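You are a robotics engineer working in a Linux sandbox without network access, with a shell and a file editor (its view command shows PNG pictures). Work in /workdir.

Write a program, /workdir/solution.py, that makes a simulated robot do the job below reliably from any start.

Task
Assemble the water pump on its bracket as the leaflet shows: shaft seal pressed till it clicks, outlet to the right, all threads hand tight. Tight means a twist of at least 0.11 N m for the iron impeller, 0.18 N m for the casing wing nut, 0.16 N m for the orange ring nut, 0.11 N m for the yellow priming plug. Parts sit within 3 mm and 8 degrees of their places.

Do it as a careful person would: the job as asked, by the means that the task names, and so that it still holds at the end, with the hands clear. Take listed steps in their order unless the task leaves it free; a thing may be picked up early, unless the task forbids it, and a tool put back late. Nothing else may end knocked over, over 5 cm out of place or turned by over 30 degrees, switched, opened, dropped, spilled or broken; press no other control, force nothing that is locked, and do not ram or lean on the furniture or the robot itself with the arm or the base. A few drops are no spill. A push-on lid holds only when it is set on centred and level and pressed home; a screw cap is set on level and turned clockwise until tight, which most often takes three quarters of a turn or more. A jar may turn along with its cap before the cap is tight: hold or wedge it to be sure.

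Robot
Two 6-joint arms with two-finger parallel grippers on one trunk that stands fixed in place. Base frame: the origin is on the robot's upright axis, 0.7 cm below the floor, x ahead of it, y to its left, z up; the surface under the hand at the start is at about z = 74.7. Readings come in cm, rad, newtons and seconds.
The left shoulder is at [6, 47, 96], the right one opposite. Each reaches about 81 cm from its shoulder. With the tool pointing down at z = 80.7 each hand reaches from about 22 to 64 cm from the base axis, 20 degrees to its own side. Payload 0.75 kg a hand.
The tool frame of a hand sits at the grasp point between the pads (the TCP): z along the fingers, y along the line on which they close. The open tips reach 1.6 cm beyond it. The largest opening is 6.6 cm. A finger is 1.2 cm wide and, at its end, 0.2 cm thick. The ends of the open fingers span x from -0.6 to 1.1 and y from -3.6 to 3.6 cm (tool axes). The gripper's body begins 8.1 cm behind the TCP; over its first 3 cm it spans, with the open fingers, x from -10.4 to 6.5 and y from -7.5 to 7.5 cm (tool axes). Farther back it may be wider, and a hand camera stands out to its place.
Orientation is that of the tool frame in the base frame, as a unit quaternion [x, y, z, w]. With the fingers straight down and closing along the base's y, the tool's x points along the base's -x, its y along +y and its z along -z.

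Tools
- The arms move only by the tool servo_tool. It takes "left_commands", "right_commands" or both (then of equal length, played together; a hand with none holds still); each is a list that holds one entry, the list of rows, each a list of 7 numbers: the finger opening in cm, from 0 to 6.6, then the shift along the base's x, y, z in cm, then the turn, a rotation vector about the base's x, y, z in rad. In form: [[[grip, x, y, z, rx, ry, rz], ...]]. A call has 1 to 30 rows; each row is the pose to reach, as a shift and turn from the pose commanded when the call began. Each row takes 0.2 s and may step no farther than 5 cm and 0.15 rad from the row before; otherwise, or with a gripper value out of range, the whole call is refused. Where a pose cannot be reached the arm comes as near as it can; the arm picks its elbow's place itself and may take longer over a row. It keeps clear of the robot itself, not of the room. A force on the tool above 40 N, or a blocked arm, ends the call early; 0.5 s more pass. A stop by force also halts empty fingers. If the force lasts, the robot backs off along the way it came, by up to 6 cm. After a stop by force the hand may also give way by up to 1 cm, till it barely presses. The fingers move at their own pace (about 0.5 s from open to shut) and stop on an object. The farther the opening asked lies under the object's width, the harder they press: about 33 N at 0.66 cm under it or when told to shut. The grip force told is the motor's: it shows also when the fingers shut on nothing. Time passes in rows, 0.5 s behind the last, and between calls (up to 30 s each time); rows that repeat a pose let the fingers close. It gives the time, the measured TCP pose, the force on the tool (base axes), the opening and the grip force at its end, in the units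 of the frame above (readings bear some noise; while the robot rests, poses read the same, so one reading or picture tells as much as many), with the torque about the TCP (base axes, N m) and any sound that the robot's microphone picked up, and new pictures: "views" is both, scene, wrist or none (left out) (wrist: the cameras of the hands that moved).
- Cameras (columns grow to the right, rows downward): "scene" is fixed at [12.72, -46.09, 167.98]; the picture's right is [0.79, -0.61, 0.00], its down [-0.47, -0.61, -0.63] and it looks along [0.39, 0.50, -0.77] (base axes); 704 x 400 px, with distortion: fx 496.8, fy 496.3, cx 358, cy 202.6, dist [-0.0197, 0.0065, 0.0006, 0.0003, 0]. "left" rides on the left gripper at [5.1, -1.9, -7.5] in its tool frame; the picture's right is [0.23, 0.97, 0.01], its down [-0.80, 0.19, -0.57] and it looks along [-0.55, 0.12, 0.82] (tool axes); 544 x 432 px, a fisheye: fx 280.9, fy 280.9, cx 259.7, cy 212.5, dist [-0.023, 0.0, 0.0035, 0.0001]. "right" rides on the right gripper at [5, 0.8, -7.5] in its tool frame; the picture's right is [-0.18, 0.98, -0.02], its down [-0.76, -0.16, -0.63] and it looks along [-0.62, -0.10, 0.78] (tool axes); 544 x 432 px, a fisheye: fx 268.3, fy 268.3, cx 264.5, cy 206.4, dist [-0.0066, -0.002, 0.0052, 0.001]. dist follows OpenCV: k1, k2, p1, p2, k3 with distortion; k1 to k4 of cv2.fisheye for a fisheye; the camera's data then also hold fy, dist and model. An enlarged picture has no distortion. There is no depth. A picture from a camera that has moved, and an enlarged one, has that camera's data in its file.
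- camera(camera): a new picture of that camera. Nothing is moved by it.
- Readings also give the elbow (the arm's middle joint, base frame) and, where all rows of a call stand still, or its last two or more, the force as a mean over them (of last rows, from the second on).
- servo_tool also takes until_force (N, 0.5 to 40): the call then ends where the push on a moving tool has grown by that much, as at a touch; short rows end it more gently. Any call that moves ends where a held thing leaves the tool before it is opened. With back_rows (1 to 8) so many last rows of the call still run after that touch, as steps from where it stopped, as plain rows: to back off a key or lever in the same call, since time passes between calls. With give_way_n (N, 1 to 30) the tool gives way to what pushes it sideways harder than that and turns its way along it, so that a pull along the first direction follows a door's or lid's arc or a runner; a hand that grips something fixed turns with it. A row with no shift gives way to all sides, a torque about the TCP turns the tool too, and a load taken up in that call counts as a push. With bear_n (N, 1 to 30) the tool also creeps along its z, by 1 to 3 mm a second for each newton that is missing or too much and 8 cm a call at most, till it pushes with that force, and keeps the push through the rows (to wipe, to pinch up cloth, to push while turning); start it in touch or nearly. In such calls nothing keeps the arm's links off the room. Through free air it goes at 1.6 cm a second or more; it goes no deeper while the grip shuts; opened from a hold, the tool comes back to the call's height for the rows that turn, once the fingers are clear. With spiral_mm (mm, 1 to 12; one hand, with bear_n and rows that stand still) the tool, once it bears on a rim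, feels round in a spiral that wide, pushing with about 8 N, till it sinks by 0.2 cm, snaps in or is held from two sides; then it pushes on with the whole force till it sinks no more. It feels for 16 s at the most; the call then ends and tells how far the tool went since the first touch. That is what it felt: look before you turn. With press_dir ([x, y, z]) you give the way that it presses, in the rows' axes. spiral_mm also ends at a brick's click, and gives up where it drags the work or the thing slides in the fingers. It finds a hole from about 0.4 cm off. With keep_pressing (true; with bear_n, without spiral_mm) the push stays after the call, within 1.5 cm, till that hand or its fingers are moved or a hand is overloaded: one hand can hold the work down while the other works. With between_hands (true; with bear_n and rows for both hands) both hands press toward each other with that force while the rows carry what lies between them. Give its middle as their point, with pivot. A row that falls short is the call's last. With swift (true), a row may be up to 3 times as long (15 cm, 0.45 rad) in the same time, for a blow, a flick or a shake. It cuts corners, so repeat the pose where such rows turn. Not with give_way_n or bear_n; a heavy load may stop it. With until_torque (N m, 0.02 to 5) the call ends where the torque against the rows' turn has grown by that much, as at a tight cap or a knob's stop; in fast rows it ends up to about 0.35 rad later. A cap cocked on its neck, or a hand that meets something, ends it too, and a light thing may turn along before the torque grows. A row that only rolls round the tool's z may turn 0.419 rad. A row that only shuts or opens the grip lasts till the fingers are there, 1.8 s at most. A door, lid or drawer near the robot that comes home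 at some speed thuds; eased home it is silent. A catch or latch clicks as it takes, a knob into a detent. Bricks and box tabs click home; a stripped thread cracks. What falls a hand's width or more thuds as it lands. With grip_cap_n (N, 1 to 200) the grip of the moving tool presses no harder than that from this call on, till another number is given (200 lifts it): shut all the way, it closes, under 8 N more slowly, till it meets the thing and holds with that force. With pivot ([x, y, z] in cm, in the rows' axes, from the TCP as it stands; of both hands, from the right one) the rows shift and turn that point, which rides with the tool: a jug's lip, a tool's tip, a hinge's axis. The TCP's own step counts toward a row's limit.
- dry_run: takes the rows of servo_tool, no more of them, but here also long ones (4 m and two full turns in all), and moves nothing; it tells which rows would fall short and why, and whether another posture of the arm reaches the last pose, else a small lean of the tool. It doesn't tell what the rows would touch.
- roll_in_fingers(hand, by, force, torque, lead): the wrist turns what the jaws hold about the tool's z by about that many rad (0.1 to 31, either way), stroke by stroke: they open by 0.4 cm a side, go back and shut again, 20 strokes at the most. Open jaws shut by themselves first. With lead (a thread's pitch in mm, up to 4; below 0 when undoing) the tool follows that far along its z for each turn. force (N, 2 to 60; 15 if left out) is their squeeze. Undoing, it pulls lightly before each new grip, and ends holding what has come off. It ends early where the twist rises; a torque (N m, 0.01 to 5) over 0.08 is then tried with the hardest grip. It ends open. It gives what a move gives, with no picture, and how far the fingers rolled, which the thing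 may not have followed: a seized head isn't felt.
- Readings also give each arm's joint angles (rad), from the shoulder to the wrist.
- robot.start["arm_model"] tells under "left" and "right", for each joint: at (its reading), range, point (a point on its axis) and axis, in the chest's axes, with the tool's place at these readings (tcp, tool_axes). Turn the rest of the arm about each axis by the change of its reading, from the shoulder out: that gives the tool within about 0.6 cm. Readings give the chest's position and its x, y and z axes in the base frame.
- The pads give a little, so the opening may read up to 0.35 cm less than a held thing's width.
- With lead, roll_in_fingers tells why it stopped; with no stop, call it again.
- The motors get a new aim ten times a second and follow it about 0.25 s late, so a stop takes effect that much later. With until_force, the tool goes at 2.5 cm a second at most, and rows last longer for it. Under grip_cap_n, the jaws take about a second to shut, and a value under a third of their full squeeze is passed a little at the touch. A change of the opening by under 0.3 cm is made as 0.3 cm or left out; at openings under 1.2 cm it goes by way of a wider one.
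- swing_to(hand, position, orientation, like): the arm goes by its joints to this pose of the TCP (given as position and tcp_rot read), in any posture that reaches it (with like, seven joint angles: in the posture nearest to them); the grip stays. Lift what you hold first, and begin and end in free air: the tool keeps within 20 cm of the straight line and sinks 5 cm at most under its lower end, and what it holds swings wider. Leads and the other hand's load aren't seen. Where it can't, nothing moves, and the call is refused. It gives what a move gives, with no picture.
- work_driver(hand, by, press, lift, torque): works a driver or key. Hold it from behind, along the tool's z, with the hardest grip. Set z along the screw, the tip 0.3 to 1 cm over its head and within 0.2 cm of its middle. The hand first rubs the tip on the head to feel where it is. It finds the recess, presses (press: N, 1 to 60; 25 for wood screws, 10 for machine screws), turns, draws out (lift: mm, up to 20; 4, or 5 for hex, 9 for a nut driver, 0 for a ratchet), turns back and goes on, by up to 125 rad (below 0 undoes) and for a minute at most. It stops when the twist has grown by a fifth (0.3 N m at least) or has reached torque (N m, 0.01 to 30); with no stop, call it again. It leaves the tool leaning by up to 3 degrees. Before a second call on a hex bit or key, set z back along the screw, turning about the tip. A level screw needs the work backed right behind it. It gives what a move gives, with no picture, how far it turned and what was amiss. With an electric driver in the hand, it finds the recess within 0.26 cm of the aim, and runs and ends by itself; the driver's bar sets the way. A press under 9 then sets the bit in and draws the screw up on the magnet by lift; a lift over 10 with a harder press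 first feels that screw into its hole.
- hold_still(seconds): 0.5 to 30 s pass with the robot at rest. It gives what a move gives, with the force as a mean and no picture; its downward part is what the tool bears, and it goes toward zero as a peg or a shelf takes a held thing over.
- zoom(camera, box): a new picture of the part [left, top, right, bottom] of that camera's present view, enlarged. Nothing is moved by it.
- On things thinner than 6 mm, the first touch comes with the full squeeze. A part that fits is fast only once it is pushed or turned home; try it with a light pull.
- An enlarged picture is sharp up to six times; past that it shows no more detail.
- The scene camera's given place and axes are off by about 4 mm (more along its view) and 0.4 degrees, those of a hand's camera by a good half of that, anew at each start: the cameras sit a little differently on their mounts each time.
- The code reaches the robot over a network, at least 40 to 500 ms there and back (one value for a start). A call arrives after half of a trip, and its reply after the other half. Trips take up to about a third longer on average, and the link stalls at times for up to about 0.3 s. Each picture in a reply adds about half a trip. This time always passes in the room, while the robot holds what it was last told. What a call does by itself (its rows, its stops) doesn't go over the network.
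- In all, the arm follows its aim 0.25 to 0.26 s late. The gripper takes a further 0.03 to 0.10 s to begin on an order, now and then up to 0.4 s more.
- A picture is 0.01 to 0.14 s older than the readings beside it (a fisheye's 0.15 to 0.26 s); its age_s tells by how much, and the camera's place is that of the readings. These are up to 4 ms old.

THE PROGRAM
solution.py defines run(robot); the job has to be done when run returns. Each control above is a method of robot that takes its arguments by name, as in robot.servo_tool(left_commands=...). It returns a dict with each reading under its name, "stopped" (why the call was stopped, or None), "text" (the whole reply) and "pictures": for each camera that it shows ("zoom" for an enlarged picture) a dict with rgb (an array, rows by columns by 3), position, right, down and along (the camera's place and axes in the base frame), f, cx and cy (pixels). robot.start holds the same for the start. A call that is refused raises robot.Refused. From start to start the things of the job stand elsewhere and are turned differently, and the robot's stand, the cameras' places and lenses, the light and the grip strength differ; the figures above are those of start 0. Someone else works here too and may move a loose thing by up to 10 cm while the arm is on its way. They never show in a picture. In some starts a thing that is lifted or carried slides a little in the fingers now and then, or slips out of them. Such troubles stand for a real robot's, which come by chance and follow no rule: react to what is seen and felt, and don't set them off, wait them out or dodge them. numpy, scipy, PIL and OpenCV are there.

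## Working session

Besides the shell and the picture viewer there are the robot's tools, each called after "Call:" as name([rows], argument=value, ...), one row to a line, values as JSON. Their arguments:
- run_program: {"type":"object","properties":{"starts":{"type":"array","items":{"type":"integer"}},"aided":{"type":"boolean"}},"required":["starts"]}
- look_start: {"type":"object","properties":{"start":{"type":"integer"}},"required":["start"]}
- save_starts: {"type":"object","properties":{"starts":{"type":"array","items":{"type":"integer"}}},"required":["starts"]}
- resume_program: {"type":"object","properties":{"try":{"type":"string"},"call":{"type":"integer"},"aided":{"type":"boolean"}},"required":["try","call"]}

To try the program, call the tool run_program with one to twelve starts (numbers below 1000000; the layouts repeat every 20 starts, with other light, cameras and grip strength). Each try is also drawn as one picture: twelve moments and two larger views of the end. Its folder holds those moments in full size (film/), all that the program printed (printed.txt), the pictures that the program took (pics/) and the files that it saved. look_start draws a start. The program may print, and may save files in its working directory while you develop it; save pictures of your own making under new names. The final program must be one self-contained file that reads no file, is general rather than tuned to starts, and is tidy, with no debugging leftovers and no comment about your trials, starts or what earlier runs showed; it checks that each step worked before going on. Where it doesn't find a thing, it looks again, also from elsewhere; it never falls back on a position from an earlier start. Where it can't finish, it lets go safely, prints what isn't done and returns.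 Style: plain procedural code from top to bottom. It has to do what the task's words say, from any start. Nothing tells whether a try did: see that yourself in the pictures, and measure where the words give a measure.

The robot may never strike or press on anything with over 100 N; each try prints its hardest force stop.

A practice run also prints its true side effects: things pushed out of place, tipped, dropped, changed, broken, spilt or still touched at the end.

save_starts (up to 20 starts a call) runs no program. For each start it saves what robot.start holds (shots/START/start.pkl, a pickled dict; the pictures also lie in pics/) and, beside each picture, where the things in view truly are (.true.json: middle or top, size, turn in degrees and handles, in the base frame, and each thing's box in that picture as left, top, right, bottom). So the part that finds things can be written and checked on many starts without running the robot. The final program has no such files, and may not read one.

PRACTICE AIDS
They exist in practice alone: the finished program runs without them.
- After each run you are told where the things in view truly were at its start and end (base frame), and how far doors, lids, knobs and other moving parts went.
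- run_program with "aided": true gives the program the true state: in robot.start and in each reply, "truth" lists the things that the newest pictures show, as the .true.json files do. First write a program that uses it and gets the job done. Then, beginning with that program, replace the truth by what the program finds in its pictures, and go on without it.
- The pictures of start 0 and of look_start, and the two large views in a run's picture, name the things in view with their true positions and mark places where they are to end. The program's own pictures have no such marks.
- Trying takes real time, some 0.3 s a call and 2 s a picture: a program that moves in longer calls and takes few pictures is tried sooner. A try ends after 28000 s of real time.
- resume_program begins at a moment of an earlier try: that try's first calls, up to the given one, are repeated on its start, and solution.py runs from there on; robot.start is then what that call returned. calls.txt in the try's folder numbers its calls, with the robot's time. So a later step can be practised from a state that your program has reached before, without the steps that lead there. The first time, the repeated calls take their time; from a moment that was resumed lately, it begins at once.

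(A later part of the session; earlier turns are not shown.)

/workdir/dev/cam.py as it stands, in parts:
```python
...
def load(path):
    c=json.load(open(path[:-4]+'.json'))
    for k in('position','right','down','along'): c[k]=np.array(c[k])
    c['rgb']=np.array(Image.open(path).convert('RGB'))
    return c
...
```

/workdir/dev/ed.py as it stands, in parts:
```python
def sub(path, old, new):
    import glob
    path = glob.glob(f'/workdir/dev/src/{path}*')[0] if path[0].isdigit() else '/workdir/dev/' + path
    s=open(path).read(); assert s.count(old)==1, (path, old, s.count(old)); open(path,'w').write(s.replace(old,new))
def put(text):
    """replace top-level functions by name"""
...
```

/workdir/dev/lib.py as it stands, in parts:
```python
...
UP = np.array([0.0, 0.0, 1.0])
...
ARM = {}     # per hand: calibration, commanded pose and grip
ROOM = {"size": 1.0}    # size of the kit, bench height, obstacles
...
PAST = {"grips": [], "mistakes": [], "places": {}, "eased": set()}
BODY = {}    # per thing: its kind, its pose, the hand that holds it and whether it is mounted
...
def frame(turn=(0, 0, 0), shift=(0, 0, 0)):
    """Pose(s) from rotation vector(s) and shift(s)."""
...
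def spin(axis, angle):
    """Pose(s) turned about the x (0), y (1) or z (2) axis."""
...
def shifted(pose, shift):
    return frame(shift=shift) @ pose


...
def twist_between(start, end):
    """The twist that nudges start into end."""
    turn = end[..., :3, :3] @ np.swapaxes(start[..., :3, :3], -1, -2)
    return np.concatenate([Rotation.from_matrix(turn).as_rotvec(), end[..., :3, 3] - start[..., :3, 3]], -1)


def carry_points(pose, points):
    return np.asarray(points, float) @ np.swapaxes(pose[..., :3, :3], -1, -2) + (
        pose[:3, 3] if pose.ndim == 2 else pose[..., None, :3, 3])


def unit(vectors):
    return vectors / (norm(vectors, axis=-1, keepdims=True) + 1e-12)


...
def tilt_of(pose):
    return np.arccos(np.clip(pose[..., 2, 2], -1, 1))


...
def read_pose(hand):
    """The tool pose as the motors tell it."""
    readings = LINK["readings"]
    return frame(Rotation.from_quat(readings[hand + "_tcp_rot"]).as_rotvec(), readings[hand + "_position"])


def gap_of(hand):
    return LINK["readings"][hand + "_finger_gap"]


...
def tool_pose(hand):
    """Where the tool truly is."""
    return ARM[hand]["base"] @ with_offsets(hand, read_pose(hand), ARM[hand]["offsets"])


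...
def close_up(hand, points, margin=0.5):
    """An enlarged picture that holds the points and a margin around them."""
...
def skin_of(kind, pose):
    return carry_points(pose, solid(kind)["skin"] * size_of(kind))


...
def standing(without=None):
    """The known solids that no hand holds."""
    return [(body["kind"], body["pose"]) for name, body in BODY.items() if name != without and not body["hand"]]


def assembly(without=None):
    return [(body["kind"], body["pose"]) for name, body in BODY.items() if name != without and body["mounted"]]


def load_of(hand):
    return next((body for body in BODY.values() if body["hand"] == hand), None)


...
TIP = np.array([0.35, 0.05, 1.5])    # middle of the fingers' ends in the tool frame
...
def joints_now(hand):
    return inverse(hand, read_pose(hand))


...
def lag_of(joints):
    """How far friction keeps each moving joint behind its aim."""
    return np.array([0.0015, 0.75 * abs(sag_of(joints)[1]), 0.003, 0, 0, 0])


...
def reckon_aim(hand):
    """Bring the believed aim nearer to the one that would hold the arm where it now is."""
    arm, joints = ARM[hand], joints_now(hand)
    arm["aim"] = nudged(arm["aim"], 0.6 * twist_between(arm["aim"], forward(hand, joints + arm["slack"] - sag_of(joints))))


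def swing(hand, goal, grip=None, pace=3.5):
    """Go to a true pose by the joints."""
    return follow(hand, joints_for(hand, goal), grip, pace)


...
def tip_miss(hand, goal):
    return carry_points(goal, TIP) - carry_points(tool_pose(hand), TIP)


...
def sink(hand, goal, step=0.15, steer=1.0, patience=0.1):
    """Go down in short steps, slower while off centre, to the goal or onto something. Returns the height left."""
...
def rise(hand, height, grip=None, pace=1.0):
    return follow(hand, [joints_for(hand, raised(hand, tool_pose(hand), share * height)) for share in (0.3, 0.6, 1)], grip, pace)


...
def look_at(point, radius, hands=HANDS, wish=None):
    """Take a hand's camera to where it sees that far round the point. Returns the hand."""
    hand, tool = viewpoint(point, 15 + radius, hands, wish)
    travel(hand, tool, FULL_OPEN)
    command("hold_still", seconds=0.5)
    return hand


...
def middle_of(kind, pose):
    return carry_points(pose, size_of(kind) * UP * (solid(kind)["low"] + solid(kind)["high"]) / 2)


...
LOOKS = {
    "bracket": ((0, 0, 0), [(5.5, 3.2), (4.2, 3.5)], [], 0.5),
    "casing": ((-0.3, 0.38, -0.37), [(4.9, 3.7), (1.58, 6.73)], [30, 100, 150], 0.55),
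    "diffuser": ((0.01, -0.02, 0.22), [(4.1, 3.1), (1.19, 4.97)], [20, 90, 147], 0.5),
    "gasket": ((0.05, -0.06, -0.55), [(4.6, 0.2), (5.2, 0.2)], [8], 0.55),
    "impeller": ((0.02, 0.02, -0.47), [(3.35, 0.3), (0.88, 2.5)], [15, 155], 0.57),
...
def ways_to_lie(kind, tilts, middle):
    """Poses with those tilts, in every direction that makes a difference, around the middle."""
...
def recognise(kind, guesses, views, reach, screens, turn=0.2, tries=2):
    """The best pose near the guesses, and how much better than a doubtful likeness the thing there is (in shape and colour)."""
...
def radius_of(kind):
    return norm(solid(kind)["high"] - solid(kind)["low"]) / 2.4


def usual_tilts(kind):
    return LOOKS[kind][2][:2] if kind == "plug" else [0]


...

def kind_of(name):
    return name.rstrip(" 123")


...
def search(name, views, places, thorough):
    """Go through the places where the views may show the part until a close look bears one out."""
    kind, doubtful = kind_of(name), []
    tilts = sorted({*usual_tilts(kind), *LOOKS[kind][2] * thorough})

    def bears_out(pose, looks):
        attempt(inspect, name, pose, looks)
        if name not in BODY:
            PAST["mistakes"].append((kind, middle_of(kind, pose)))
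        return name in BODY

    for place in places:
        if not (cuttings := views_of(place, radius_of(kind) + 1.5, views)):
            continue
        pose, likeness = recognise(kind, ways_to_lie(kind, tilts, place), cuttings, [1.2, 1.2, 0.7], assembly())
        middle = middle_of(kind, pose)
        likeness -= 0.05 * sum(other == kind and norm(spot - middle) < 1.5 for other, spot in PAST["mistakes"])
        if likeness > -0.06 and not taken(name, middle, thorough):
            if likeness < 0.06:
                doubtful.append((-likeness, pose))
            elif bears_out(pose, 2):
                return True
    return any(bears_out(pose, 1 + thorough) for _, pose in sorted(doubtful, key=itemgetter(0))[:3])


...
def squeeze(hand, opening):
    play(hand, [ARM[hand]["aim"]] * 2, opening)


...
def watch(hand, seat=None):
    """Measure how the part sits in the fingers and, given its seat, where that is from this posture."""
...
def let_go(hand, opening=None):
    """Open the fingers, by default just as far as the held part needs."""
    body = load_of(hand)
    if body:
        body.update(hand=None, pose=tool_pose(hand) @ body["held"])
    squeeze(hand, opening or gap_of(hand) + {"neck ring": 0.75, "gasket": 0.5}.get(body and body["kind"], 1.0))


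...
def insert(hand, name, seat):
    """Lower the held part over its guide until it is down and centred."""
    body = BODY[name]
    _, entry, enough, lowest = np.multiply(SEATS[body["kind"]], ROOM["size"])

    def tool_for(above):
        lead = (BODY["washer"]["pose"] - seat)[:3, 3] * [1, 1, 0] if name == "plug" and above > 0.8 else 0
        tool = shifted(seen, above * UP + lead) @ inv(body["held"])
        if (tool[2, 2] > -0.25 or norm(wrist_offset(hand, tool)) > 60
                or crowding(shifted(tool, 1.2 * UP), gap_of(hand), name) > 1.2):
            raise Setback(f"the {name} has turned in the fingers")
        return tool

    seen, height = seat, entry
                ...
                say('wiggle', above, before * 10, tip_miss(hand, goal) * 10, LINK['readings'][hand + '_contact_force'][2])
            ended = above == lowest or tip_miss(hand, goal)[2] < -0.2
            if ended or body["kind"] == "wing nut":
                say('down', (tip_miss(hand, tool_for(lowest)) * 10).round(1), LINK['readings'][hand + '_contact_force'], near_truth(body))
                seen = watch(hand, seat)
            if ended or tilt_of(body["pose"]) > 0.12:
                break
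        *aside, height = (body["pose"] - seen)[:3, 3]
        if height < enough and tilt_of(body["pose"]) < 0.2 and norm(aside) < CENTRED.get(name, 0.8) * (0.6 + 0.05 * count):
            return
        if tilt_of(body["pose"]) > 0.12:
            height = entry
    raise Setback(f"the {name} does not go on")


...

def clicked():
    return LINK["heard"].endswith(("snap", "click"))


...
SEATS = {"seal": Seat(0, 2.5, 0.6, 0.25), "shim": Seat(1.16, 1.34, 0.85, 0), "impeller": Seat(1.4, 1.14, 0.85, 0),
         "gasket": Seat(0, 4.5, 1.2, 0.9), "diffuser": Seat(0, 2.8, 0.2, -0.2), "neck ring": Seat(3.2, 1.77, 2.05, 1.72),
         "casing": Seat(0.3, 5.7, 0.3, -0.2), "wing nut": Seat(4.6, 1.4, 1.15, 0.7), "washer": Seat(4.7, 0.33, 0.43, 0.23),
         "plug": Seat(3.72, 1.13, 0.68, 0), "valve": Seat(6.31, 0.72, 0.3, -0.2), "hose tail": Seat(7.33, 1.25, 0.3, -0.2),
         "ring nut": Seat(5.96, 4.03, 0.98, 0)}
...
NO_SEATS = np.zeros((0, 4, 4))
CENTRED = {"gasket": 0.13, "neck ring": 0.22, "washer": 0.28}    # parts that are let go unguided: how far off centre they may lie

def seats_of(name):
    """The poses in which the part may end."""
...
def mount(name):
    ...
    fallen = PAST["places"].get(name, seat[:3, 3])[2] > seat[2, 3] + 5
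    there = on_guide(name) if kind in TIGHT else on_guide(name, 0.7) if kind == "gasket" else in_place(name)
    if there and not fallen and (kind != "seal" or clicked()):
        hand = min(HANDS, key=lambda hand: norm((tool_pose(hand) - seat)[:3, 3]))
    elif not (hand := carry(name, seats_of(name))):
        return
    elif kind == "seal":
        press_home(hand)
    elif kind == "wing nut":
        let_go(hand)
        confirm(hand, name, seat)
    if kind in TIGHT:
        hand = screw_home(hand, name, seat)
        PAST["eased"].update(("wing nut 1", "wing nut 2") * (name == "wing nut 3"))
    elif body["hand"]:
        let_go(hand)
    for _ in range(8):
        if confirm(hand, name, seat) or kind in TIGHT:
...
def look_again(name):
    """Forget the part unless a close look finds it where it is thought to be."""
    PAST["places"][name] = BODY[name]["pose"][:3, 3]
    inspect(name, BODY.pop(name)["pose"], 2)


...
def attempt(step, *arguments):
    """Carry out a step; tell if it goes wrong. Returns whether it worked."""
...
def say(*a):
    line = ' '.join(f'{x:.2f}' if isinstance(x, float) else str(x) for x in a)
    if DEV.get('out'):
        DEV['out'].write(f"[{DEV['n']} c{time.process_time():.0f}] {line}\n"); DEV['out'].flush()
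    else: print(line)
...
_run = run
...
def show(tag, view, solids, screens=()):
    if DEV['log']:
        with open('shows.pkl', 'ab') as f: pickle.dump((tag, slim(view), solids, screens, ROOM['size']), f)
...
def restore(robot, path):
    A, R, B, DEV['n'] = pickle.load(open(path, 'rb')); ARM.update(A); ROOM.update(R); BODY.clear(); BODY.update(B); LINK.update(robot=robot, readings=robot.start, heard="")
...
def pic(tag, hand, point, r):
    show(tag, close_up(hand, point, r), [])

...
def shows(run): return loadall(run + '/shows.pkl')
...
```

View /workdir/dev/m.png

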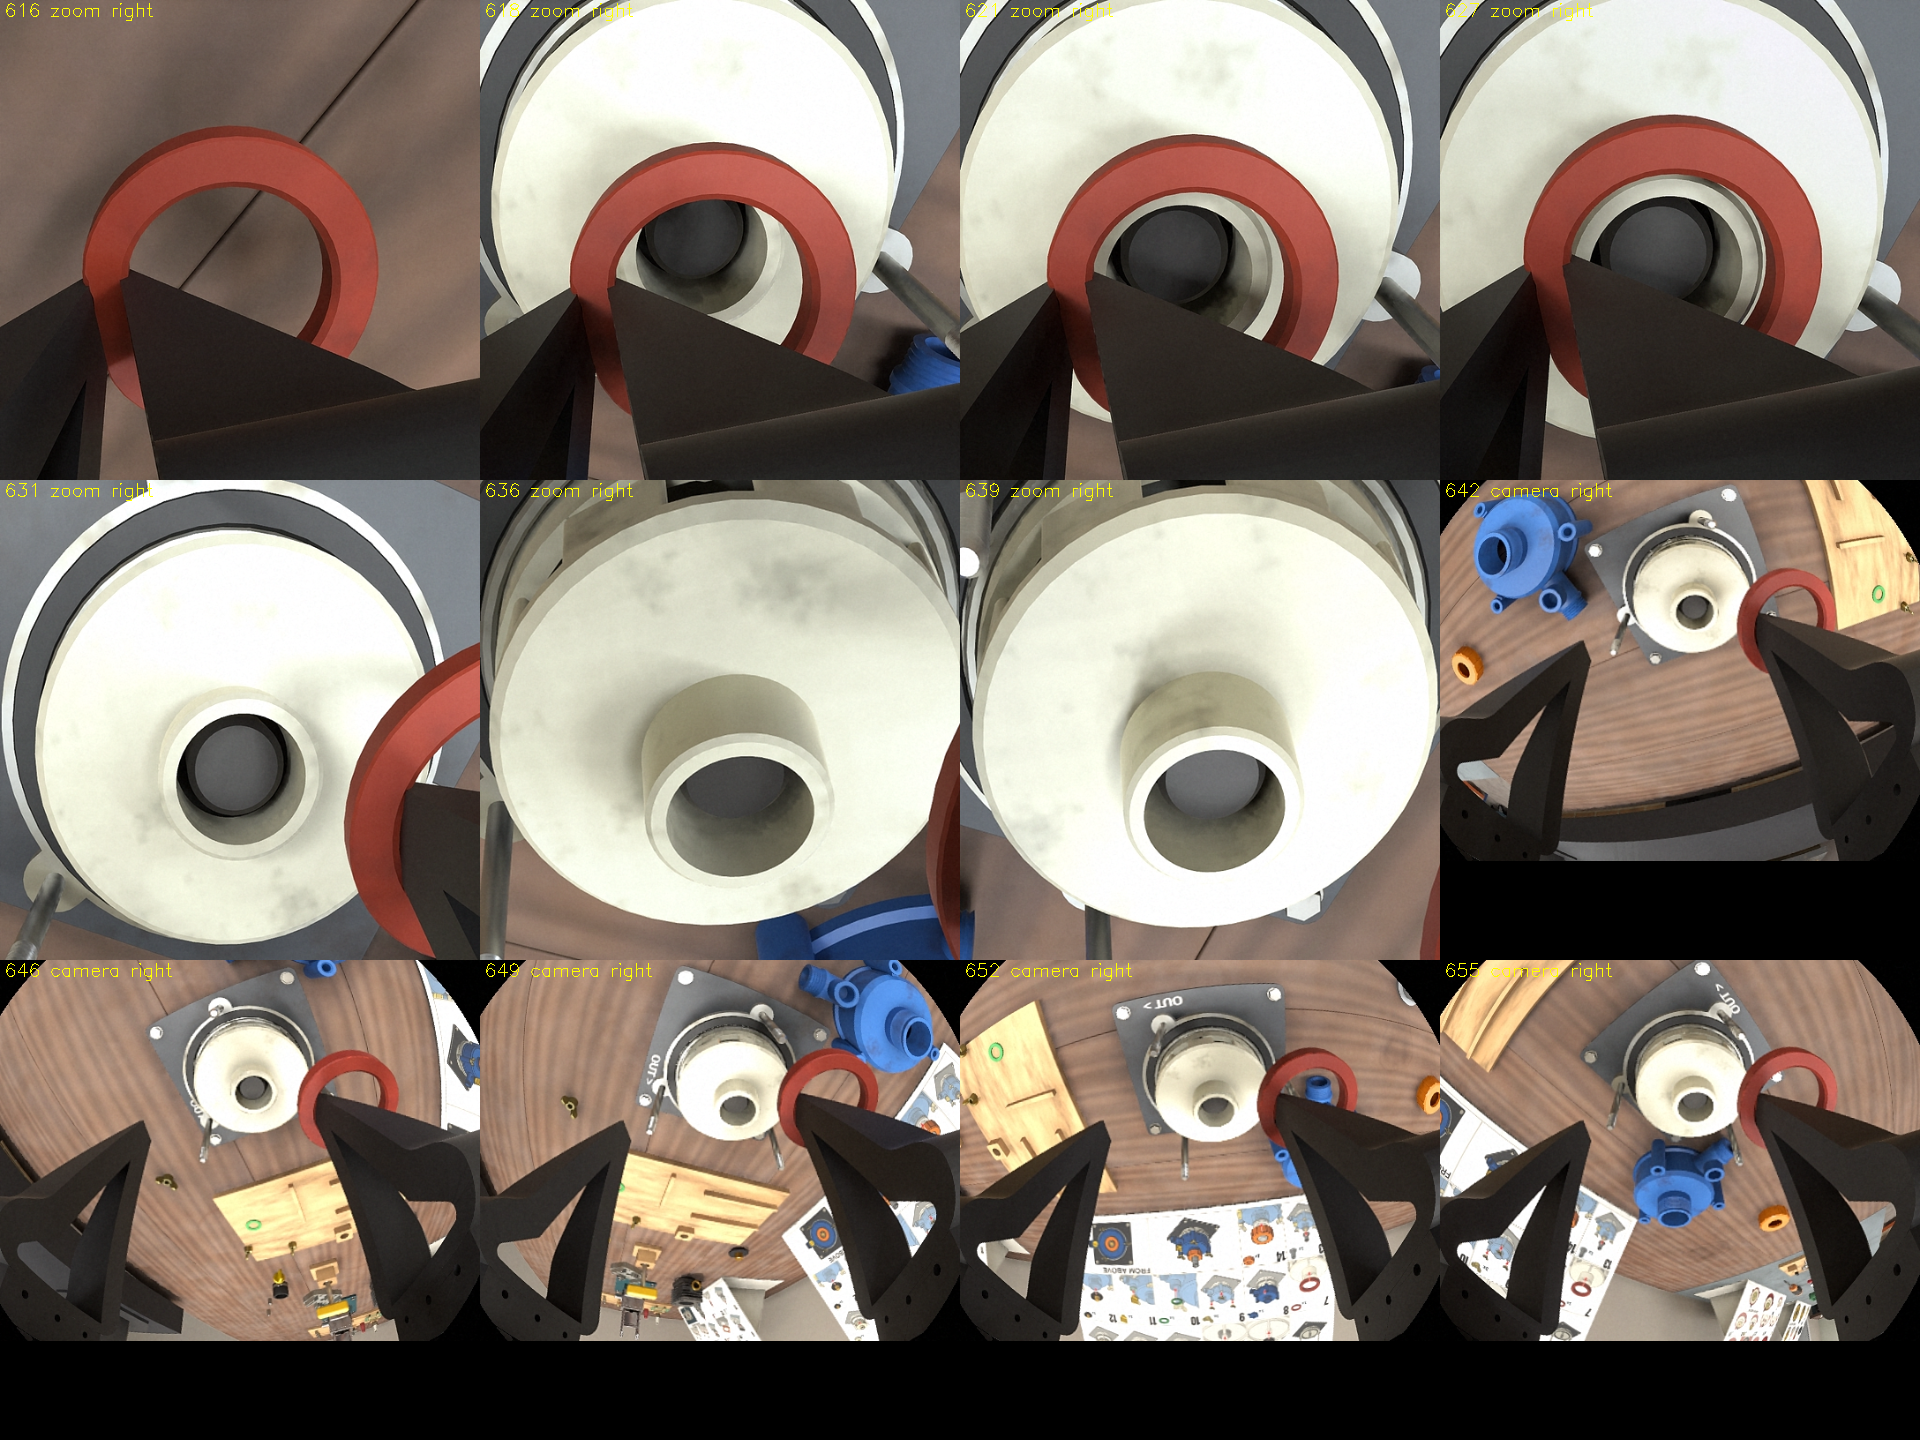

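```bash
cd /workdir/dev; cat t_nr.py; python3 - <<'E'
import re,glob
for run in sorted(sum((glob.glob(f'/workdir/runs/{r}_start*') for r in ('028','029','035','036','040')),[])):
    L=[re.match(r'\[(\d+) c\d+\] (.*)',l) for l in open(run+'/out.txt')]; L=[(int(m[1]),m[2]) for m in L if m]
    on=False; out=[]; last=''
    for n,t in L:
        if t.startswith('STATE'): on='neck ring' in t
        if not on: continue
        if t.startswith('plan neck'): out.append('|'+re.sub(r'array|np.float64|[\[\]\(\),\']|checks.*|ight|eft|rue|alse|\.(?=\D)','',t[t.find('('):]).replace('  ',' ').rsplit(' ',1)[0])
        if t.startswith('at grip'): out.append('z'+t.split(']')[0].split()[-1])
        if t.startswith('gap'): out.append('f'+t.split()[3])
        if t.startswith('watch') and 'off' in t: last=' '.join(t.split('off')[1].strip(' []').split())
        if t.startswith('SEATED'): out.append('<'+last+'> S['+' '.join(t.split('[')[1].split(']')[0].split())+']')
        if t.startswith('SETBACK'): out.append('!'+t[-16:])
    print(run.split('/')[-1].replace('_start',':'),*out)
E
```

```text
import glob, re, sys
for run in sorted(glob.glob('/workdir/runs/02[2-9]_*')):
    try: L = open(run + '/out.txt').read().split('\n')
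    except: continue
    blocks = []; cur = None
    for l in L:
        if 'STATE' in l:
            cur = [] if 'neck ring mount' in l else None
            if cur is not None: blocks.append(cur)
        elif cur is not None: cur.append(l)
    for b in blocks:
        t = '\n'.join(b)
        plan = re.findall(r"plan neck ring \S+ \('(\w)\w+', (\w)\w+, array\(\[([^\]]*)\]\), np.float64\(([\d.]+)\)", t)
        at = re.findall(r'at grip (\[.*\]) (\S+)', t); gap = re.findall(r'\] gap (\S+) (\S+) (\S+)', t)
        w = re.findall(r'\] watch \[[^\]]*\] (\S+)', t)
        print(run[-12:].replace('_start', ':'), ' '.join(plan[0]).replace('. ', ' ').replace('.,', '') if plan else '', '|', re.sub(r'\s+', ' ', ' '.join(at[0])) if at else '', '|', ' '.join(gap[0]) if gap else '', '|', ' '.join(w[:2]), '|', ';'.join(x[:32] for x in re.findall(r'SETBACK the (?:neck ring )?(.*)', t)), 'THUD' * ('thud' in t), 'LEFT' * ('left the tool' in t))
028:243 |l F 0 0 0.6 4.79 z0.57 f4.90 |r T 0 0 0.6 1.10 z0.5 f3.70 !en in its place  ! not to be seen  |r T 0 0 0.6 0.91 z0.56 f4.80 <-0.4 0.5 -0.3 -0.9 -0.8 16.1> S[0.7 -2. -0. -0. 0.3 -1.1]
028:246 |l T 40 40 0.6 3.44 z-0.16 f3.60 !en in its place  |r T 28 34 0.6 25.22 |r T 32 40 0.6 16.34 |r T 58 34 0.6 25.29 |r T 32 40 0.6 9.45 |r T 58 34 0.6 17.64 z0.94 f0.10 ! in the fingers  |r T 28 34 0.6 17.24 |r T 28 34 0.6 16.83 |r T 58 34 0.6 16.53 |r T 28 34 0.6 17.38 |r T 58 34 0.6 17.59 z0.12 f2.60 <0.1 -0.3 -0.1 0.7 0.5 19.1> S[0.3 -0.5 0. -1.2 0.2 -0.4]
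028:248 |l T 34 34 0.6 2.79 z0.44 f0.10 ! in the fingers  |l T 33 34 0.6 2.81 z0.15 f1.30 <0. 0.3 0.1 -0.4 0.7 17.7> S[-0.5 -0.3 -0. 0.9 0.8 -1.]
028:251 |l T 0 0 0.7 0.93 z-0.13 f3.70 <0.5 -0.4 -0. -0.5 0.1 18.2> S[-1.6 0.9 -0. -1.5 -0.6 -1.6]
028:252 |l T 34 34 0.6 3.06 z-0.27 f4.30 <-1.4 -2.6 1.4 0.3 -0.5 17.4> S[-0.2 0. -0. -1.2 1.6 0.4]
028:254 |l T 40 40 0.7 3.51 z-0.44 f4.30 <-0. -0. 0.1 0.2 -0.7 19.8> S[-0.3 -0.1 -0. 0.5 1.3 -0.4]
028:255 |l T 34 34 0.6 2.73 z-0.24 f1.40 ! in the fingers  |l T 34 34 0.6 2.76 z0.18 f0.00 <-0.3 -1. 0.2 0.8 -0.5 18.2> S[-0.5 0.1 0. 1.5 -0.1 -0.7]
028:256 |l F 0 0 0.6 6.17 z0.66 f3.20 |r T 1 0 0.6 2.27 z0.18 f3.10 <0.5 -1. -0.1 -0.7 -0.1 15.1> S[-2. -0.8 0. 0.3 1.1 -1.4]
028:258 |r T 40 40 0.6 3.94 z0.22 f9.30 !oes not come up  |r T 34 34 0.6 3.12 z0.14 f4.20 <0.4 -2.8 -0.1 1. -0.3 18.2> S[0.3 -0.3 -0. 1.3 -0.2 -0.8]
028:259 |l F 0 0 0.6 4.88 z-0.02 f2.20 |r T 1 0 0.6 0.98 z0.18 f3.30 <0.3 0.2 0. 0.6 0.2 16.7> S[-1.2 -2.4 -0. 0.6 -0.5 -1.5]
029:260 |l T 34 34 0.6 3.09 z-0.15 f5.00 <1.9 -0.2 -1. 0.3 0.8 18.4> S[-0.7 0.1 0. 1. 0.3 -0.8]
029:261 |l T 0 0 0.6 1.75 z0.1 f0.50 <0.1 -0.2 -0.2 0. 0.3 17.> S[1.1 -1.8 0. 0. 0.3 -1.6]
029:262 |l T 46 46 0.6 4.32 z-0.35 f2.60 <2.2 0.6 0.2 -0.4 0.7 17.6> S[0.1 0.2 -0. -1.1 -0.3 -0.3]
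029:264 |l T 34 34 0.7 4.20 z-0.57 f2.60 <-0.9 -1.7 0.5 0.3 0.8 18.1> S[-2.3 -1.3 -0. 1.5 -2.9 -1.3] !it in its place  <-0.9 -1.7 0.5 0.3 0.8 18.1> S[-0.3 -0.1 -0. 0.7 -1.6 0.2]
029:265 |r T 35 34 0.6 3.80 z0.17 f2.40 <-1.2 0.2 -0.1 -0.5 -1.2 17.> S[0.1 -0.1 -0. -0.1 -0.6 -0.5]
029:267 |l T 34 34 0.6 2.65 z0.15 f5.20 ! in the fingers  |l T 35 34 0.6 2.91 z-0.19 f4.90 <-3.4 -1.1 -1.7 0.2 0.1 18.6> S[0. -0.3 0. 1.1 1. -0.6]
029:268 |l T 34 34 0.6 2.65 z0.19 f4.00 <-1. -1. 0.2 0.5 1. 18.9> S[-0.5 -0.5 -0. 0.7 -0.2 -0.9]
029:269 |r T 34 34 0.6 2.99 z-0.09 f3.60 <-0.3 -0.5 0.4 0.9 -0.3 17.8> S[0.4 -0.2 -0. 0.2 -0.6 -0.9]
029:273 |r T 34 34 0.6 3.19 z-0.28 f3.30 <0. -1.3 -0.7 -1. 1. 16.2> S[2.3 -1.8 0. -2.7 5.6 -6.3] !it in its place  |r T 35 34 0.6 3.50 z1.11 f29.50 <0.1 0.1 -0. -1.3 0.1 17.6> S[2.2 -5.9 -0. 0.5 -0.1 -4.7]
029:277 |l T 34 34 0.6 3.15 z-0.37 f2.20 <3.6 6.7 0.2 0.5 -0.1 17.2> S[-0.1 -0.5 -0. 0.8 0.7 -1.]
035:281 |l T 0 0 0.6 1.76 z0.19 f3.00 <-0.7 -0.1 0.1 -0.7 -0.4 15.5> S[1.2 -1.3 0. 0.3 1.8 -1.3]
035:283 |l F 1 0 0.6 4.86 z0.15 f4.60 |r T 1 0 0.6 0.99 z0.23 f3.00 <2.6 -1.8 -0.4 0.1 0.2 16.3> S[1.7 -2.8 0. -0. 0.1 -1.1]
035:286 |l T 40 40 0.6 3.44 z0.13 f4.40 <-0. 0.1 0.2 0.7 -0. 19.> S[-0.3 -0.1 0. 0.7 1.2 -0.7]
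035:288 |l T 34 34 0.6 2.65 z-0.34 f4.10 <0.6 -0.7 -0.1 0.1 -0.8 19.> S[-0.2 -0.2 0. 0.7 0.6 -0.6]
035:290 |l T 40 40 0.6 4.68 z-1.09 f0.70 <0.9 0.2 0.5 0. -0.3 16.9> S[-2.4 -0.2 -0. 1.6 -0.8 -0.3]
035:291 |l T 0 0 0.7 0.92 z0.64 f5.10 <0.3 -0.3 0.1 -0.6 0.2 17.> S[-1.3 0.6 0. -0.8 0.7 -0.6]
035:293 |r T 34 34 0.6 3.31 z0.18 f0.40 <-1.5 1.6 0.1 -0.5 0.6 18.5> S[0. -0.8 -0. 0.6 0.6 -0.5]
035:295 |l T 34 34 0.6 2.75 z0.2 f0.10 <0.7 0.2 -0.1 0.5 -0.2 15.8> S[-0.2 -0.3 0. 0.2 -0.2 -1.1]
035:297 |l T 34 34 0.6 3.19 z-1.1 f1.20 <0.3 0.1 -0.1 1. -0.4 18.1> S[-0.7 -0.3 0. 0.5 1.5 -0.3]
035:298 |r T 40 40 0.6 3.95 z0.03 f4.10 <-2.3 2.3 0.2 -0.2 -0.2 18.8> S[0.1 -0.3 -0. -0.9 1.1 -0.]
036:300 |l T 34 34 0.6 3.09 z0.14 f2.30 <0.5 -0.4 0. -0.4 -0.5 16.6> S[-0.6 -0.1 -0. 0.7 0.2 -1.1]
036:302 |l T 46 46 0.6 4.35 z-0.22 f0.70 !en in its place  |r T 57 34 0.6 14.02 |r T 57 34 0.6 18.74 |r T 57 34 0.6 11.07 |r T 26 34 0.6 24.08 |r T 57 34 0.6 11.27 z0.28 f2.70 <0.5 0.8 -0.3 0.4 0.5 17.4> S[0.3 -0.2 0. -1.1 -0.6 -0.3]
036:304 |l T 34 34 0.7 4.18 z0.11 f4.20 <0. 0.6 0.1 0.4 -0.7 19.1> S[-0.2 -0. -0. 1.5 0.6 -0.7]
036:305 |r T 34 34 0.6 3.60 z0.31 f3.30 <-1.2 -2.9 -2.2 0.1 0.9 15.4> S[0.5 -0.3 -0. -0.9 -0.5 -0.8]
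036:307 |l T 34 34 0.6 2.82 z-0.19 f3.40 <0.2 -0.3 0.3 0.1 0.6 17.8> S[-0.2 0. -0. -0.8 1.1 0.1]
036:309 |r T 34 34 0.6 2.89 z-0.17 f2.60 <-1.6 2.3 -0.4 -0.7 -0.5 17.7> S[0.6 -0.5 0. 0.3 -0.4 -0.8]
036:312 |l T 34 34 0.6 3.07 z-0.6 f4.10 <0.2 0. -0.3 -0.1 -0.8 17.2> S[-0.6 0.4 0. 0.9 0.6 -0.5]
036:314 |l T 40 40 0.7 3.49 z-0.59 f1.80 <-0.2 0.3 0. 0.8 -0.5 18.9> S[-0.4 -0.3 0. 0.6 0.7 -1.2]
036:316 |l F 0 0 0.6 6.65 z0.27 f30.10 |r T 1 0 0.6 2.25 z0.19 f4.40 <-0.1 -1.2 0.2 -0.4 -0.5 15.1> S[-3. -1.6 0. 0. 0.2 -0.8]
036:317 |l T 34 34 0.6 3.17 z-0.47 f5.70 <-0.9 -1.2 -0.3 -0.2 0.3 17.8> S[-0.1 -0.2 -0. -0.8 -0.9 -0.5]
040:321 |l T 0 0 0.6 z1. f3.10 <-1. -1.7 -0.2 0.9 0.4 16.8> S[1.4 -1.4 0. 0.9 0.2 -1.3]
040:323 |l F 0 0 0.6 z0.02 f3.90 |r T 0 0 0.6 z0.12 f3.40 !en in its place  ! not to be seen  ! not to be seen  ! not to be seen  ! not to be seen  ! not to be seen  |r T 1 0 0.6 z0.14 f3.60 <1.7 -1.7 -0.4 0.1 0.2 19.8> S[-1.5 -3.1 0. 1. -1.4 -0.9]
040:326 |l T 40 40 0.6 z-0.66 f4.30 <-0.6 -4.4 -0.6 -0.6 -0.9 18.8> S[0.3 0.4 0. 0.7 2.1 0.1] !it in its place  |r T 18 17 4.4 z0.23 f0.20 ! in the fingers  |r T 18 17 4.4 z-1.77 f1.50 ! in the fingers  |r T 28 40 0.6 |r T 62 34 0.6 |r T 31 46 0.6 |r T 61 34 0.6 |r T 28 40 0.6 z0.65 f0.00 ! in the fingers  |r T 28 40 0.6 |r T 62 34 0.6 |r T 28 40 0.6 |r T 33 0 0.6 |r T 28 40 0.6 z-1.45 f3.10 <-0.3 -3.4 -2.1 0.1 0.9 19.6> S[0.6 2.3 -0. -1.3 0.3 -1.]
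040:328 |l T 34 34 0.6 z0.2 f3.70 <0.3 -0.2 0.2 -0.1 0.3 19.9> S[-0.5 -0.4 0. 1.5 0.2 -0.4]
040:330
040:331 |l T 0 0 0.7 z0.18 f3.90 <-1. -4. -0.2 0. -1.1 19.4> S[-1.5 0.2 -0. -0.5 0.8 -0.7]
040:333 |r T 34 34 0.6 z-0.11 f4.10 !en in its place  |r T 20 46 4.4 |r T 19 46 4.4 |r T 20 46 4.4 |r T 19 46 4.4 |r T 56 46 0.6 z0.92 f0.60 <0.8 -0.5 0.9 0.1 0.4 16.5> S[0.2 -0.2 -0. 1. 0.4 -0.5]
040:335 |l T 34 34 0.6 z-0.11 f5.00 <0.2 0.6 0.2 0.5 -0.7 18.4> S[-0.4 -0.1 -0. -1. 1.3 -0.1]
040:339 |l F 0 0 0.6 z0.41 f3.10 |r T 1 0 0.6 z0.65 f1.80 <0.6 -0.2 -0.2 -0.2 -0.1 17.4> S[-1.8 -2.5 -0. 0.7 -0.5 -2.2]
040:457 |l T 34 34 0.6 z-0.65 f4.80 <-0.1 0.3 0.1 0.8 0.1 18.5> S[-0.2 -0.1 -0. 0.3 0.6 -0.5]
```

```bash
cd /workdir/dev; cat ed.py; python3 - <<'E'
from ed import *
put('''
def inspect(name, pose, looks, least):
    """Look closely, from that many sides or one more if in doubt, at what may be the part; if it is like enough, note its pose."""
    kind, wish, tilts = kind_of(name), None, usual_tilts(kind_of(name))
    middle, radius = middle_of(kind, pose), radius_of(kind) + 1.2
    for count in range(1, looks + 2):
        guesses = [pose, *ways_to_lie(kind, tilts, middle)[:120 * (kind != "casing")]]
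        view = close_up(look_at(middle, radius, wish=wish), middle, radius)
        found, likeness = recognise(kind, guesses, [view], [0.7, 0.7, 0.25], standing(name), 0.2, 2 * count)
        say('inspect', name, found[:3, 3] - UP * ROOM['bench'], 'tilt', np.degrees(tilt_of(found)), likeness); show('inspect', view, [(kind, found)], standing(name))
        if likeness > least:
            BODY[name] = dict(kind=kind, pose=found, hand=None, mounted=False)
        if name in BODY or count >= looks and likeness < -0.15:
            return
        wish, tilts = carry_points(spin(2, 2.1), view["pose"][:3, 3] - middle), sorted({*tilts, *LOOKS[kind][2]})
''')
sub('38','''def kind_of(name):''','''def bears_out(name, pose, looks, least=-0.06):
    """Whether a close look finds the part near that pose; if not, the place is remembered as a mistake."""
    attempt(inspect, name, pose, looks, least)
    if name not in BODY:
        PAST["mistakes"].append((kind_of(name), middle_of(kind_of(name), pose)))
    return name in BODY


def kind_of(name):''')
sub('38','''    tilts = sorted({*usual_tilts(kind), *LOOKS[kind][2] * thorough})

    def bears_out(pose, looks):
        attempt(inspect, name, pose, looks)
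        if name not in BODY:
            PAST["mistakes"].append((kind, middle_of(kind, pose)))
        return name in BODY

''','''    tilts = sorted({*usual_tilts(kind), *LOOKS[kind][2] * thorough})
    least = 0.02 if kind == "seal" and not thorough else -0.06    # any dark ring is somewhat like the seal
''')
sub('38','elif bears_out(pose, 2):','elif bears_out(name, pose, 2, least):')
sub('38','any(bears_out(pose, 1 + thorough) for','any(bears_out(name, pose, 1 + thorough, least) for')
sub('60','''    inspect(name, BODY.pop(name)["pose"], 2)''','''    bears_out(name, BODY.pop(name)["pose"], 2)''')
sub('45','''def clicked():''','''def shed_ring(hand, seat):
    """Let the soft neck ring fall; while it clings to the finger inside it, catch it on the neck and draw the finger out."""
    body, tool = load_of(hand), tool_pose(hand)
    tip = carry_points(tool, TIP)
    dipped = frame(0.2 * np.cross(UP, unit((seat[:3, 3] - tip) * [1, 1, 0])), tip) @ frame(shift=-tip) @ tool
    let_go(hand)
    opening = gap_of(hand)
    for above in (0.15, 0.05, -0.05, -0.15):
        rise(hand, 2.5)
        pose = tool_pose(hand) @ body["held"]
        view = close_up(hand, skin_of("neck ring", pose), 1.0)
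        found, likeness = recognise("neck ring", pose, [view], [0.6, 0.6, 0.3], assembly(), 0.1)
        say('cling', likeness, twist_between(pose, found) * [57, 57, 57, 10, 10, 10]); show('cling', view, [("neck ring", found)], assembly())
        if likeness < -0.27:
            return
        swing(hand, shifted(dipped, 1.5 * UP), pace=1.0)
        sink(hand, shifted(dipped, above * UP), 0.25)
        say('dipped', tip_miss(hand, dipped) * 10); pic('dipped', hand, tip, 5)
        squeeze(hand, 2.6)
        say('wide', tip_miss(hand, dipped) * 10); pic('wide', hand, tip, 5)
        squeeze(hand, opening)


def clicked():''')
sub('60','''    elif kind == "wing nut":
        let_go(hand)''','''    elif kind == "neck ring":
        shed_ring(hand, seat)
    elif kind == "wing nut":
        let_go(hand)''')
E
grep -n 'inspect' src/*.py | cut -c1-120
cat > e16.py <<'E'
def experiment(robot):
    if robot.start["t"] < 5: return _run(robot)
    restore(robot, '/workdir/runs/040_start323/state_596.pkl')
    hand = 'right'
    ARM[hand].update(aim=read_pose(hand), grip=0.29, slack=lag_of(joints_now(hand)))
    for _ in range(6): reckon_aim(hand)
    ARM['left'].update(aim=read_pose('left'))
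    f = open('/workdir/runs/040_start323/shows.pkl', 'rb')
    while True:
        tag, v, sol, scr, size = pickle.load(f)
        if v['n'] == 627: break
    body = BODY['neck ring']; body.update(hand=hand, pose=sol[0][1], held=inv(v['grippers'][hand][0]) @ sol[0][1])
    seat = seats_of('neck ring')[0]
    watch(hand, seat)
    shed_ring(hand, seat)
    say(attempt(confirm, hand, 'neck ring', seat))
E
./b e16; sed -n '622,630p' ../runs/040_start323/calls.txt | cut -c1-150
```

```text
def sub(path, old, new):
    import glob
    path = glob.glob(f'/workdir/dev/src/{path}*')[0] if path[0].isdigit() else '/workdir/dev/' + path
    s=open(path).read(); assert s.count(old)==1, (path, old, s.count(old)); open(path,'w').write(s.replace(old,new))
def put(text):
    """replace top-level functions by name"""
    import glob, re
    for block in re.split(r'\n\n\n(?=def |@)', text.strip()):
        name = re.search(r'def (\w+)', block).group(1)
        for path in sorted(glob.glob('/workdir/dev/src/*.py')):
            s = open(path).read()
            m = re.search(r'^(@cache\n)?def ' + name + r'\(.*?(?=\n\n\n|\n*\Z)', s, re.S | re.M)
            if m: open(path, 'w').write(s[:m.start()] + block + s[m.end():]); last = path, block; break
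        else:
            s = open(last[0]).read(); open(last[0], 'w').write(s.replace(last[1], last[1] + '\n\n\n' + block)); last = last[0], block
def cut(*names):
    import glob, re
    for name in names:
        for path in sorted(glob.glob('/workdir/dev/src/*.py')):
            s = open(path).read(); open(path, 'w').write(re.sub(r'\n\n\n(@cache\n)?def ' + name + r'\(.*?(?=\n\n\n|\n*\Z)', '', s, flags=re.S))
src/38_search.py:39:def inspect(name, pose, looks, least):
src/38_search.py:47:        say('inspect', name, found[:3, 3] - UP * ROOM['bench'], 'tilt', np.degrees(tilt_of(found)), 
src/38_search.py:57:    attempt(inspect, name, pose, looks, least)
622 1081.9 s servo_tool
623 1083.0 s servo_tool
624 1084.1 s servo_tool
625 1085.2 s servo_tool
626 1086.2 s servo_tool
627 1086.6 s zoom
628 1088.8 s servo_tool
629 1091.1 s servo_tool
630 1092.6 s servo_tool
```

Call:
resume_program(try="040_start323", call=626, aided=true)

```text
start 323: the program ran to its end; ended at 1111 s after 20 calls; force stops 0; side effects: none; picture: runs/041_start323/film.png
truly, at the start (base frame, cm): brass shim middle [50.2, -34.7, 76.4], turned -83.0 degrees; cream diffuser middle [32.6, -11.2, 77.0], turned 100.0 degrees; red neck ring middle [49.2, 22.3, 74.9]; large casing gasket middle [59.1, -38.6, 76.5], turned -98.0 degrees; blue pump casing middle [61.3, -8.3, 77.9], turned -173.0 degrees; check valve middle [66.8, -52.6, 75.7], turned -120.0 degrees; grey hose tail middle [43.2, 3.7, 76.8], turned 143.0 degrees; green plug washer middle [43.5, -38.8, 75.7], turned -85.0 degrees; shaft seal middle [47.9, -52.1, 75.2], turned -72.0 degrees; iron impeller middle [40.5, 24.0, 75.9], turned 146.0 degrees; casing wing nut middle [40.7, -43.8, 76.3], turned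 -129.0 degrees; casing wing nut middle [37.2, -27.6, 75.3], turned -55.0 degrees; casing wing nut middle [47.0, -45.9, 76.3], turned -112.0 degrees; orange ring nut middle [56.6, 10.5, 75.6], turned -104.0 degrees; yellow priming plug middle [41.9, -55.3, 75.7], turned -121.0 degrees; yellow tee spanner middle [50.0, -58.6, 80.2], turned -2.0 degrees
truly, at the end (base frame, cm): cream diffuser middle [51.6, -19.1, 80.2], turned 128.0 degrees; red neck ring middle [51.7, -19.1, 81.2]; large casing gasket middle [51.5, -19.1, 77.9], turned -56.0 degrees; blue pump casing middle [61.3, -8.3, 77.9], turned -173.0 degrees; check valve middle [66.8, -52.6, 75.7], turned -120.0 degrees; grey hose tail middle [43.2, 3.7, 76.8], turned 143.0 degrees; green plug washer middle [43.5, -38.8, 75.7], turned -85.0 degrees; shaft seal middle [51.5, -19.1, 78.4], turned 45.0 degrees; iron impeller middle [51.5, -19.1, 80.4], turned 172.0 degrees; casing wing nut middle [40.7, -43.8, 76.3], turned -129.0 degrees; casing wing nut middle [37.2, -27.6, 75.3], turned -55.0 degrees; casing wing nut middle [47.0, -45.9, 76.3], turned -112.0 degrees; orange ring nut middle [56.6, 10.5, 75.6], turned -104.0 degrees; yellow priming plug middle [41.9, -55.3, 75.7], turned -121.0 degrees; water pump leaflet middle [81.7, -24.9, 87.4], turned -92.0 degrees; rubber grommet middle [44.2, 39.3, 76.5], turned -126.0 degrees
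real 1018 cpu 3 pics 6 mem 132
```

```bash
cd /workdir/dev; cat ../runs/041_start323/out.txt; cat > t.py <<'E'
import cv2,glob,sys,numpy as np
fs=sorted(glob.glob(sorted(glob.glob('/workdir/runs/'+sys.argv[1]+'*'))[-1]+'/pics/*.png'),key=lambda p:int(p.split('/')[-1].split('_')[0]))[-int(sys.argv[2]):]
ims=[cv2.resize(cv2.imread(f),(450,450)) for f in fs]
while len(ims)%3: ims.append(ims[0]*0)
cv2.imwrite('m.png',np.vstack([np.hstack(ims[i:i+3]) for i in range(0,len(ims),3)]))
E
python3 t.py 041 6
```

```text
[597 c2] watch [-0. -0. -0.  0. -0.  0.] -0.10 sway [0.5 0.6 0.3] off [-0.1 -4.4 74.7  0.5  0.4 16.7]
[600 c2] cling 0.00 [-3.72 11.37  0.31 -2.63  2.78  3.41]
[607 c2] dipped [-1.13 -0.88  1.27]
[609 c2] wide [-1.37 -0.46  1.31]
[613 c2] cling -0.48 [-2.7   0.36 -0.46 -1.73  1.28 -6.59]
[616 c3] SEATED neck ring [ 0.7 -2.2  0.   2.  -0.2 -0.6] ([51.7, -19.1, 81.2], None, None)
[616 c3] True
```

View /workdir/dev/m.png

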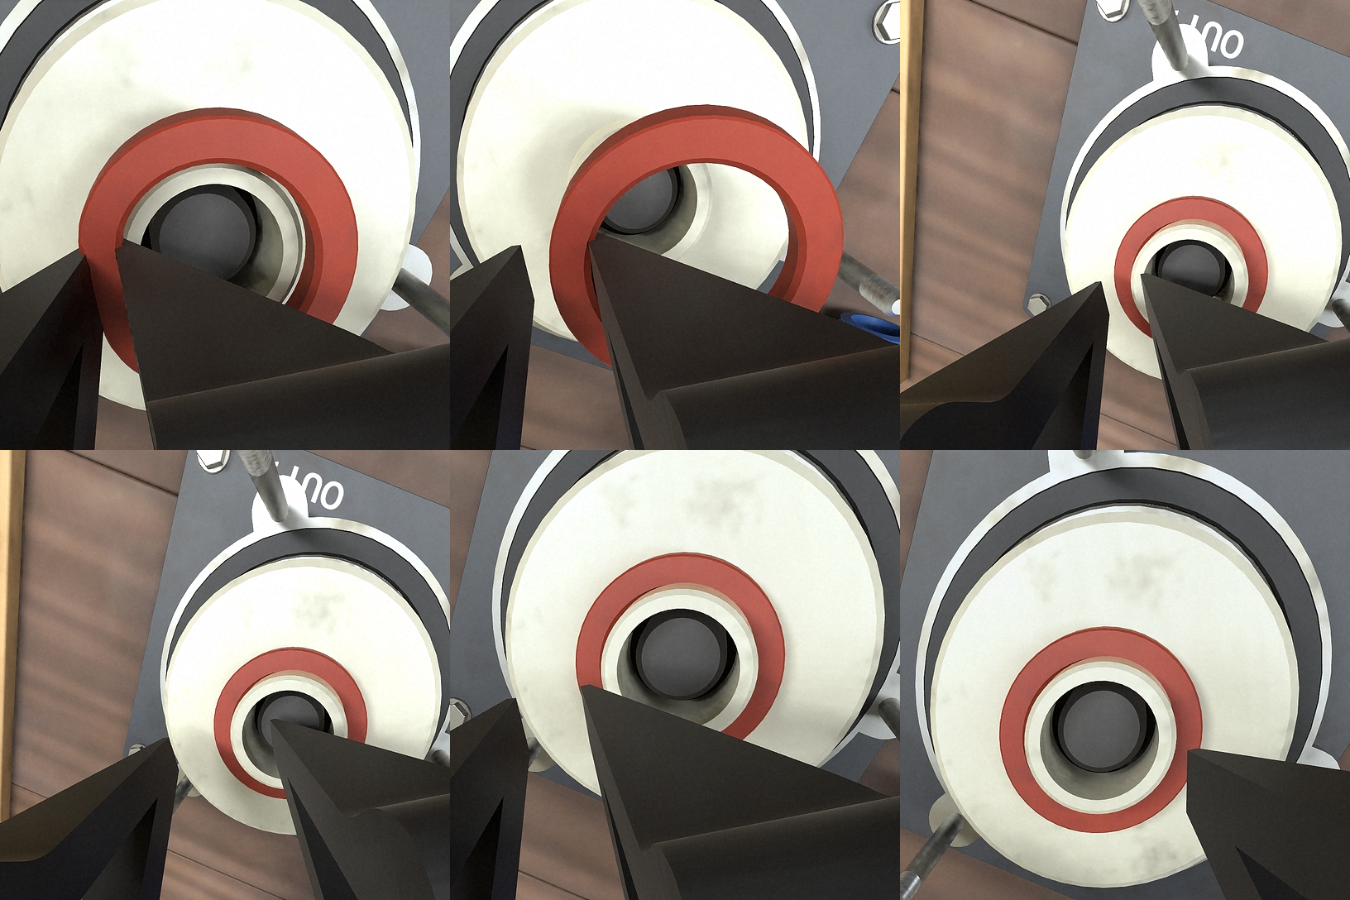

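```bash
cd /workdir/dev; python3 - <<'E'
from ed import *
sub('45','''        swing(hand, shifted(dipped, 1.5 * UP), pace=1.0)
        sink(hand, shifted(dipped, above * UP), 0.25)
''','''        goal = shifted(dipped, (pose - found)[:3, 3] * [1, 1, 0] + above * UP)
        swing(hand, shifted(goal, 1.4 * UP), pace=1.0)
        sink(hand, goal, 0.25)
''')
sub('60','''CENTRED = {"gasket": 0.13, "neck ring": 0.22, "washer": 0.28}''','''CENTRED = {"gasket": 0.13, "neck ring": 0.28, "washer": 0.28}''')
sub('45','''        if height < enough and tilt_of(body["pose"]) < 0.2 and norm(aside) < CENTRED.get(name, 0.8) * (0.6 + 0.05 * count):''',
'''        if height < enough and tilt_of(body["pose"]) < 0.2 and norm(aside) < leeway * (1 + count / 12):''')
sub('45','''    _, entry, enough, lowest = np.multiply(SEATS[body["kind"]], ROOM["size"])
''','''    _, entry, enough, lowest = np.multiply(SEATS[body["kind"]], ROOM["size"])
    leeway = {"neck ring": 0.13, "washer": 0.17}.get(name, 0.48)
''')
E
grep -n CENTRED src/*.py | cut -c1-140; ./b e16
```

```text
src/60_job.py:15:CENTRED = {"gasket": 0.13, "neck ring": 0.28, "washer": 0.28}    # parts that are let go unguided: how far off centre they 
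src/60_job.py:39:    return (norm(aside) < CENTRED.get(name, 0.25) and height < 0.3 and tilt_of(pose) < 0.025 + 0.1 * (name != "gasket")
```

Call:
resume_program(try="040_start323", call=626, aided=true)

```text
start 323: the program ran to its end; ended at 1110 s after 19 calls; force stops 0; side effects: none; picture: runs/042_start323/film.png
truly, at the start (base frame, cm): brass shim middle [50.2, -34.7, 76.4], turned -83.0 degrees; cream diffuser middle [32.6, -11.2, 77.0], turned 100.0 degrees; red neck ring middle [49.2, 22.3, 74.9]; large casing gasket middle [59.1, -38.6, 76.5], turned -98.0 degrees; blue pump casing middle [61.3, -8.3, 77.9], turned -173.0 degrees; check valve middle [66.8, -52.6, 75.7], turned -120.0 degrees; grey hose tail middle [43.2, 3.7, 76.8], turned 143.0 degrees; green plug washer middle [43.5, -38.8, 75.7], turned -85.0 degrees; shaft seal middle [47.9, -52.1, 75.2], turned -72.0 degrees; iron impeller middle [40.5, 24.0, 75.9], turned 146.0 degrees; casing wing nut middle [40.7, -43.8, 76.3], turned -129.0 degrees; casing wing nut middle [37.2, -27.6, 75.3], turned -55.0 degrees; casing wing nut middle [47.0, -45.9, 76.3], turned -112.0 degrees; orange ring nut middle [56.6, 10.5, 75.6], turned -104.0 degrees; yellow priming plug middle [41.9, -55.3, 75.7], turned -121.0 degrees; yellow tee spanner middle [50.0, -58.6, 80.2], turned -2.0 degrees
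truly, at the end (base frame, cm): cream diffuser middle [51.5, -19.1, 80.2], turned 128.0 degrees; red neck ring middle [52.2, -19.1, 82.3]; large casing gasket middle [51.5, -19.1, 77.9], turned -56.0 degrees; blue pump casing middle [61.3, -8.3, 77.9], turned -173.0 degrees; check valve middle [66.8, -52.6, 75.7], turned -120.0 degrees; grey hose tail middle [43.2, 3.7, 76.8], turned 143.0 degrees; green plug washer middle [43.5, -38.8, 75.7], turned -85.0 degrees; iron impeller middle [51.5, -19.1, 80.4], turned 172.0 degrees; casing wing nut middle [40.7, -43.8, 76.3], turned -129.0 degrees; casing wing nut middle [37.2, -27.6, 75.3], turned -55.0 degrees; casing wing nut middle [47.0, -45.9, 76.3], turned -112.0 degrees; orange ring nut middle [56.6, 10.5, 75.6], turned -104.0 degrees; yellow priming plug middle [41.9, -55.3, 75.7], turned -121.0 degrees; water pump leaflet middle [81.7, -24.9, 87.4], turned -92.0 degrees; rubber grommet middle [44.2, 39.3, 76.5], turned -126.0 degrees; rubber grommet middle [47.3, 47.5, 76.6], turned -92.0 degrees
Setback at 1109 s: the neck ring is not seen in its place
real 56 cpu 2 pics 6 mem 131
```

```bash
cd /workdir/dev; cat ../runs/042_start323/out.txt; python3 t.py 042 9
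```

```text
[597 c1] watch [ 0.2  0.1  0.   0.  -0.  -0. ] -0.09 sway [0.4 0.6 0.2] off [-0.3 -4.2 74.7  0.5  0.4 16.8]
[600 c2] cling 0.00 [-3.23 11.41  0.26 -2.6   2.82  3.38]
[606 c2] dipped [-3.14  1.91 -0.82]
[608 c2] wide [-2.26  1.69 -0.15]
[612 c2] cling -0.43 [2.82 2.16 0.01 1.89 0.88 2.38]
[615 c2] sight neck ring [-3.05  7.26  0.    3.64  4.21  0.35] -0.38
[615 c2] SETBACK the neck ring is not seen in its place 
[615 c2] False
```

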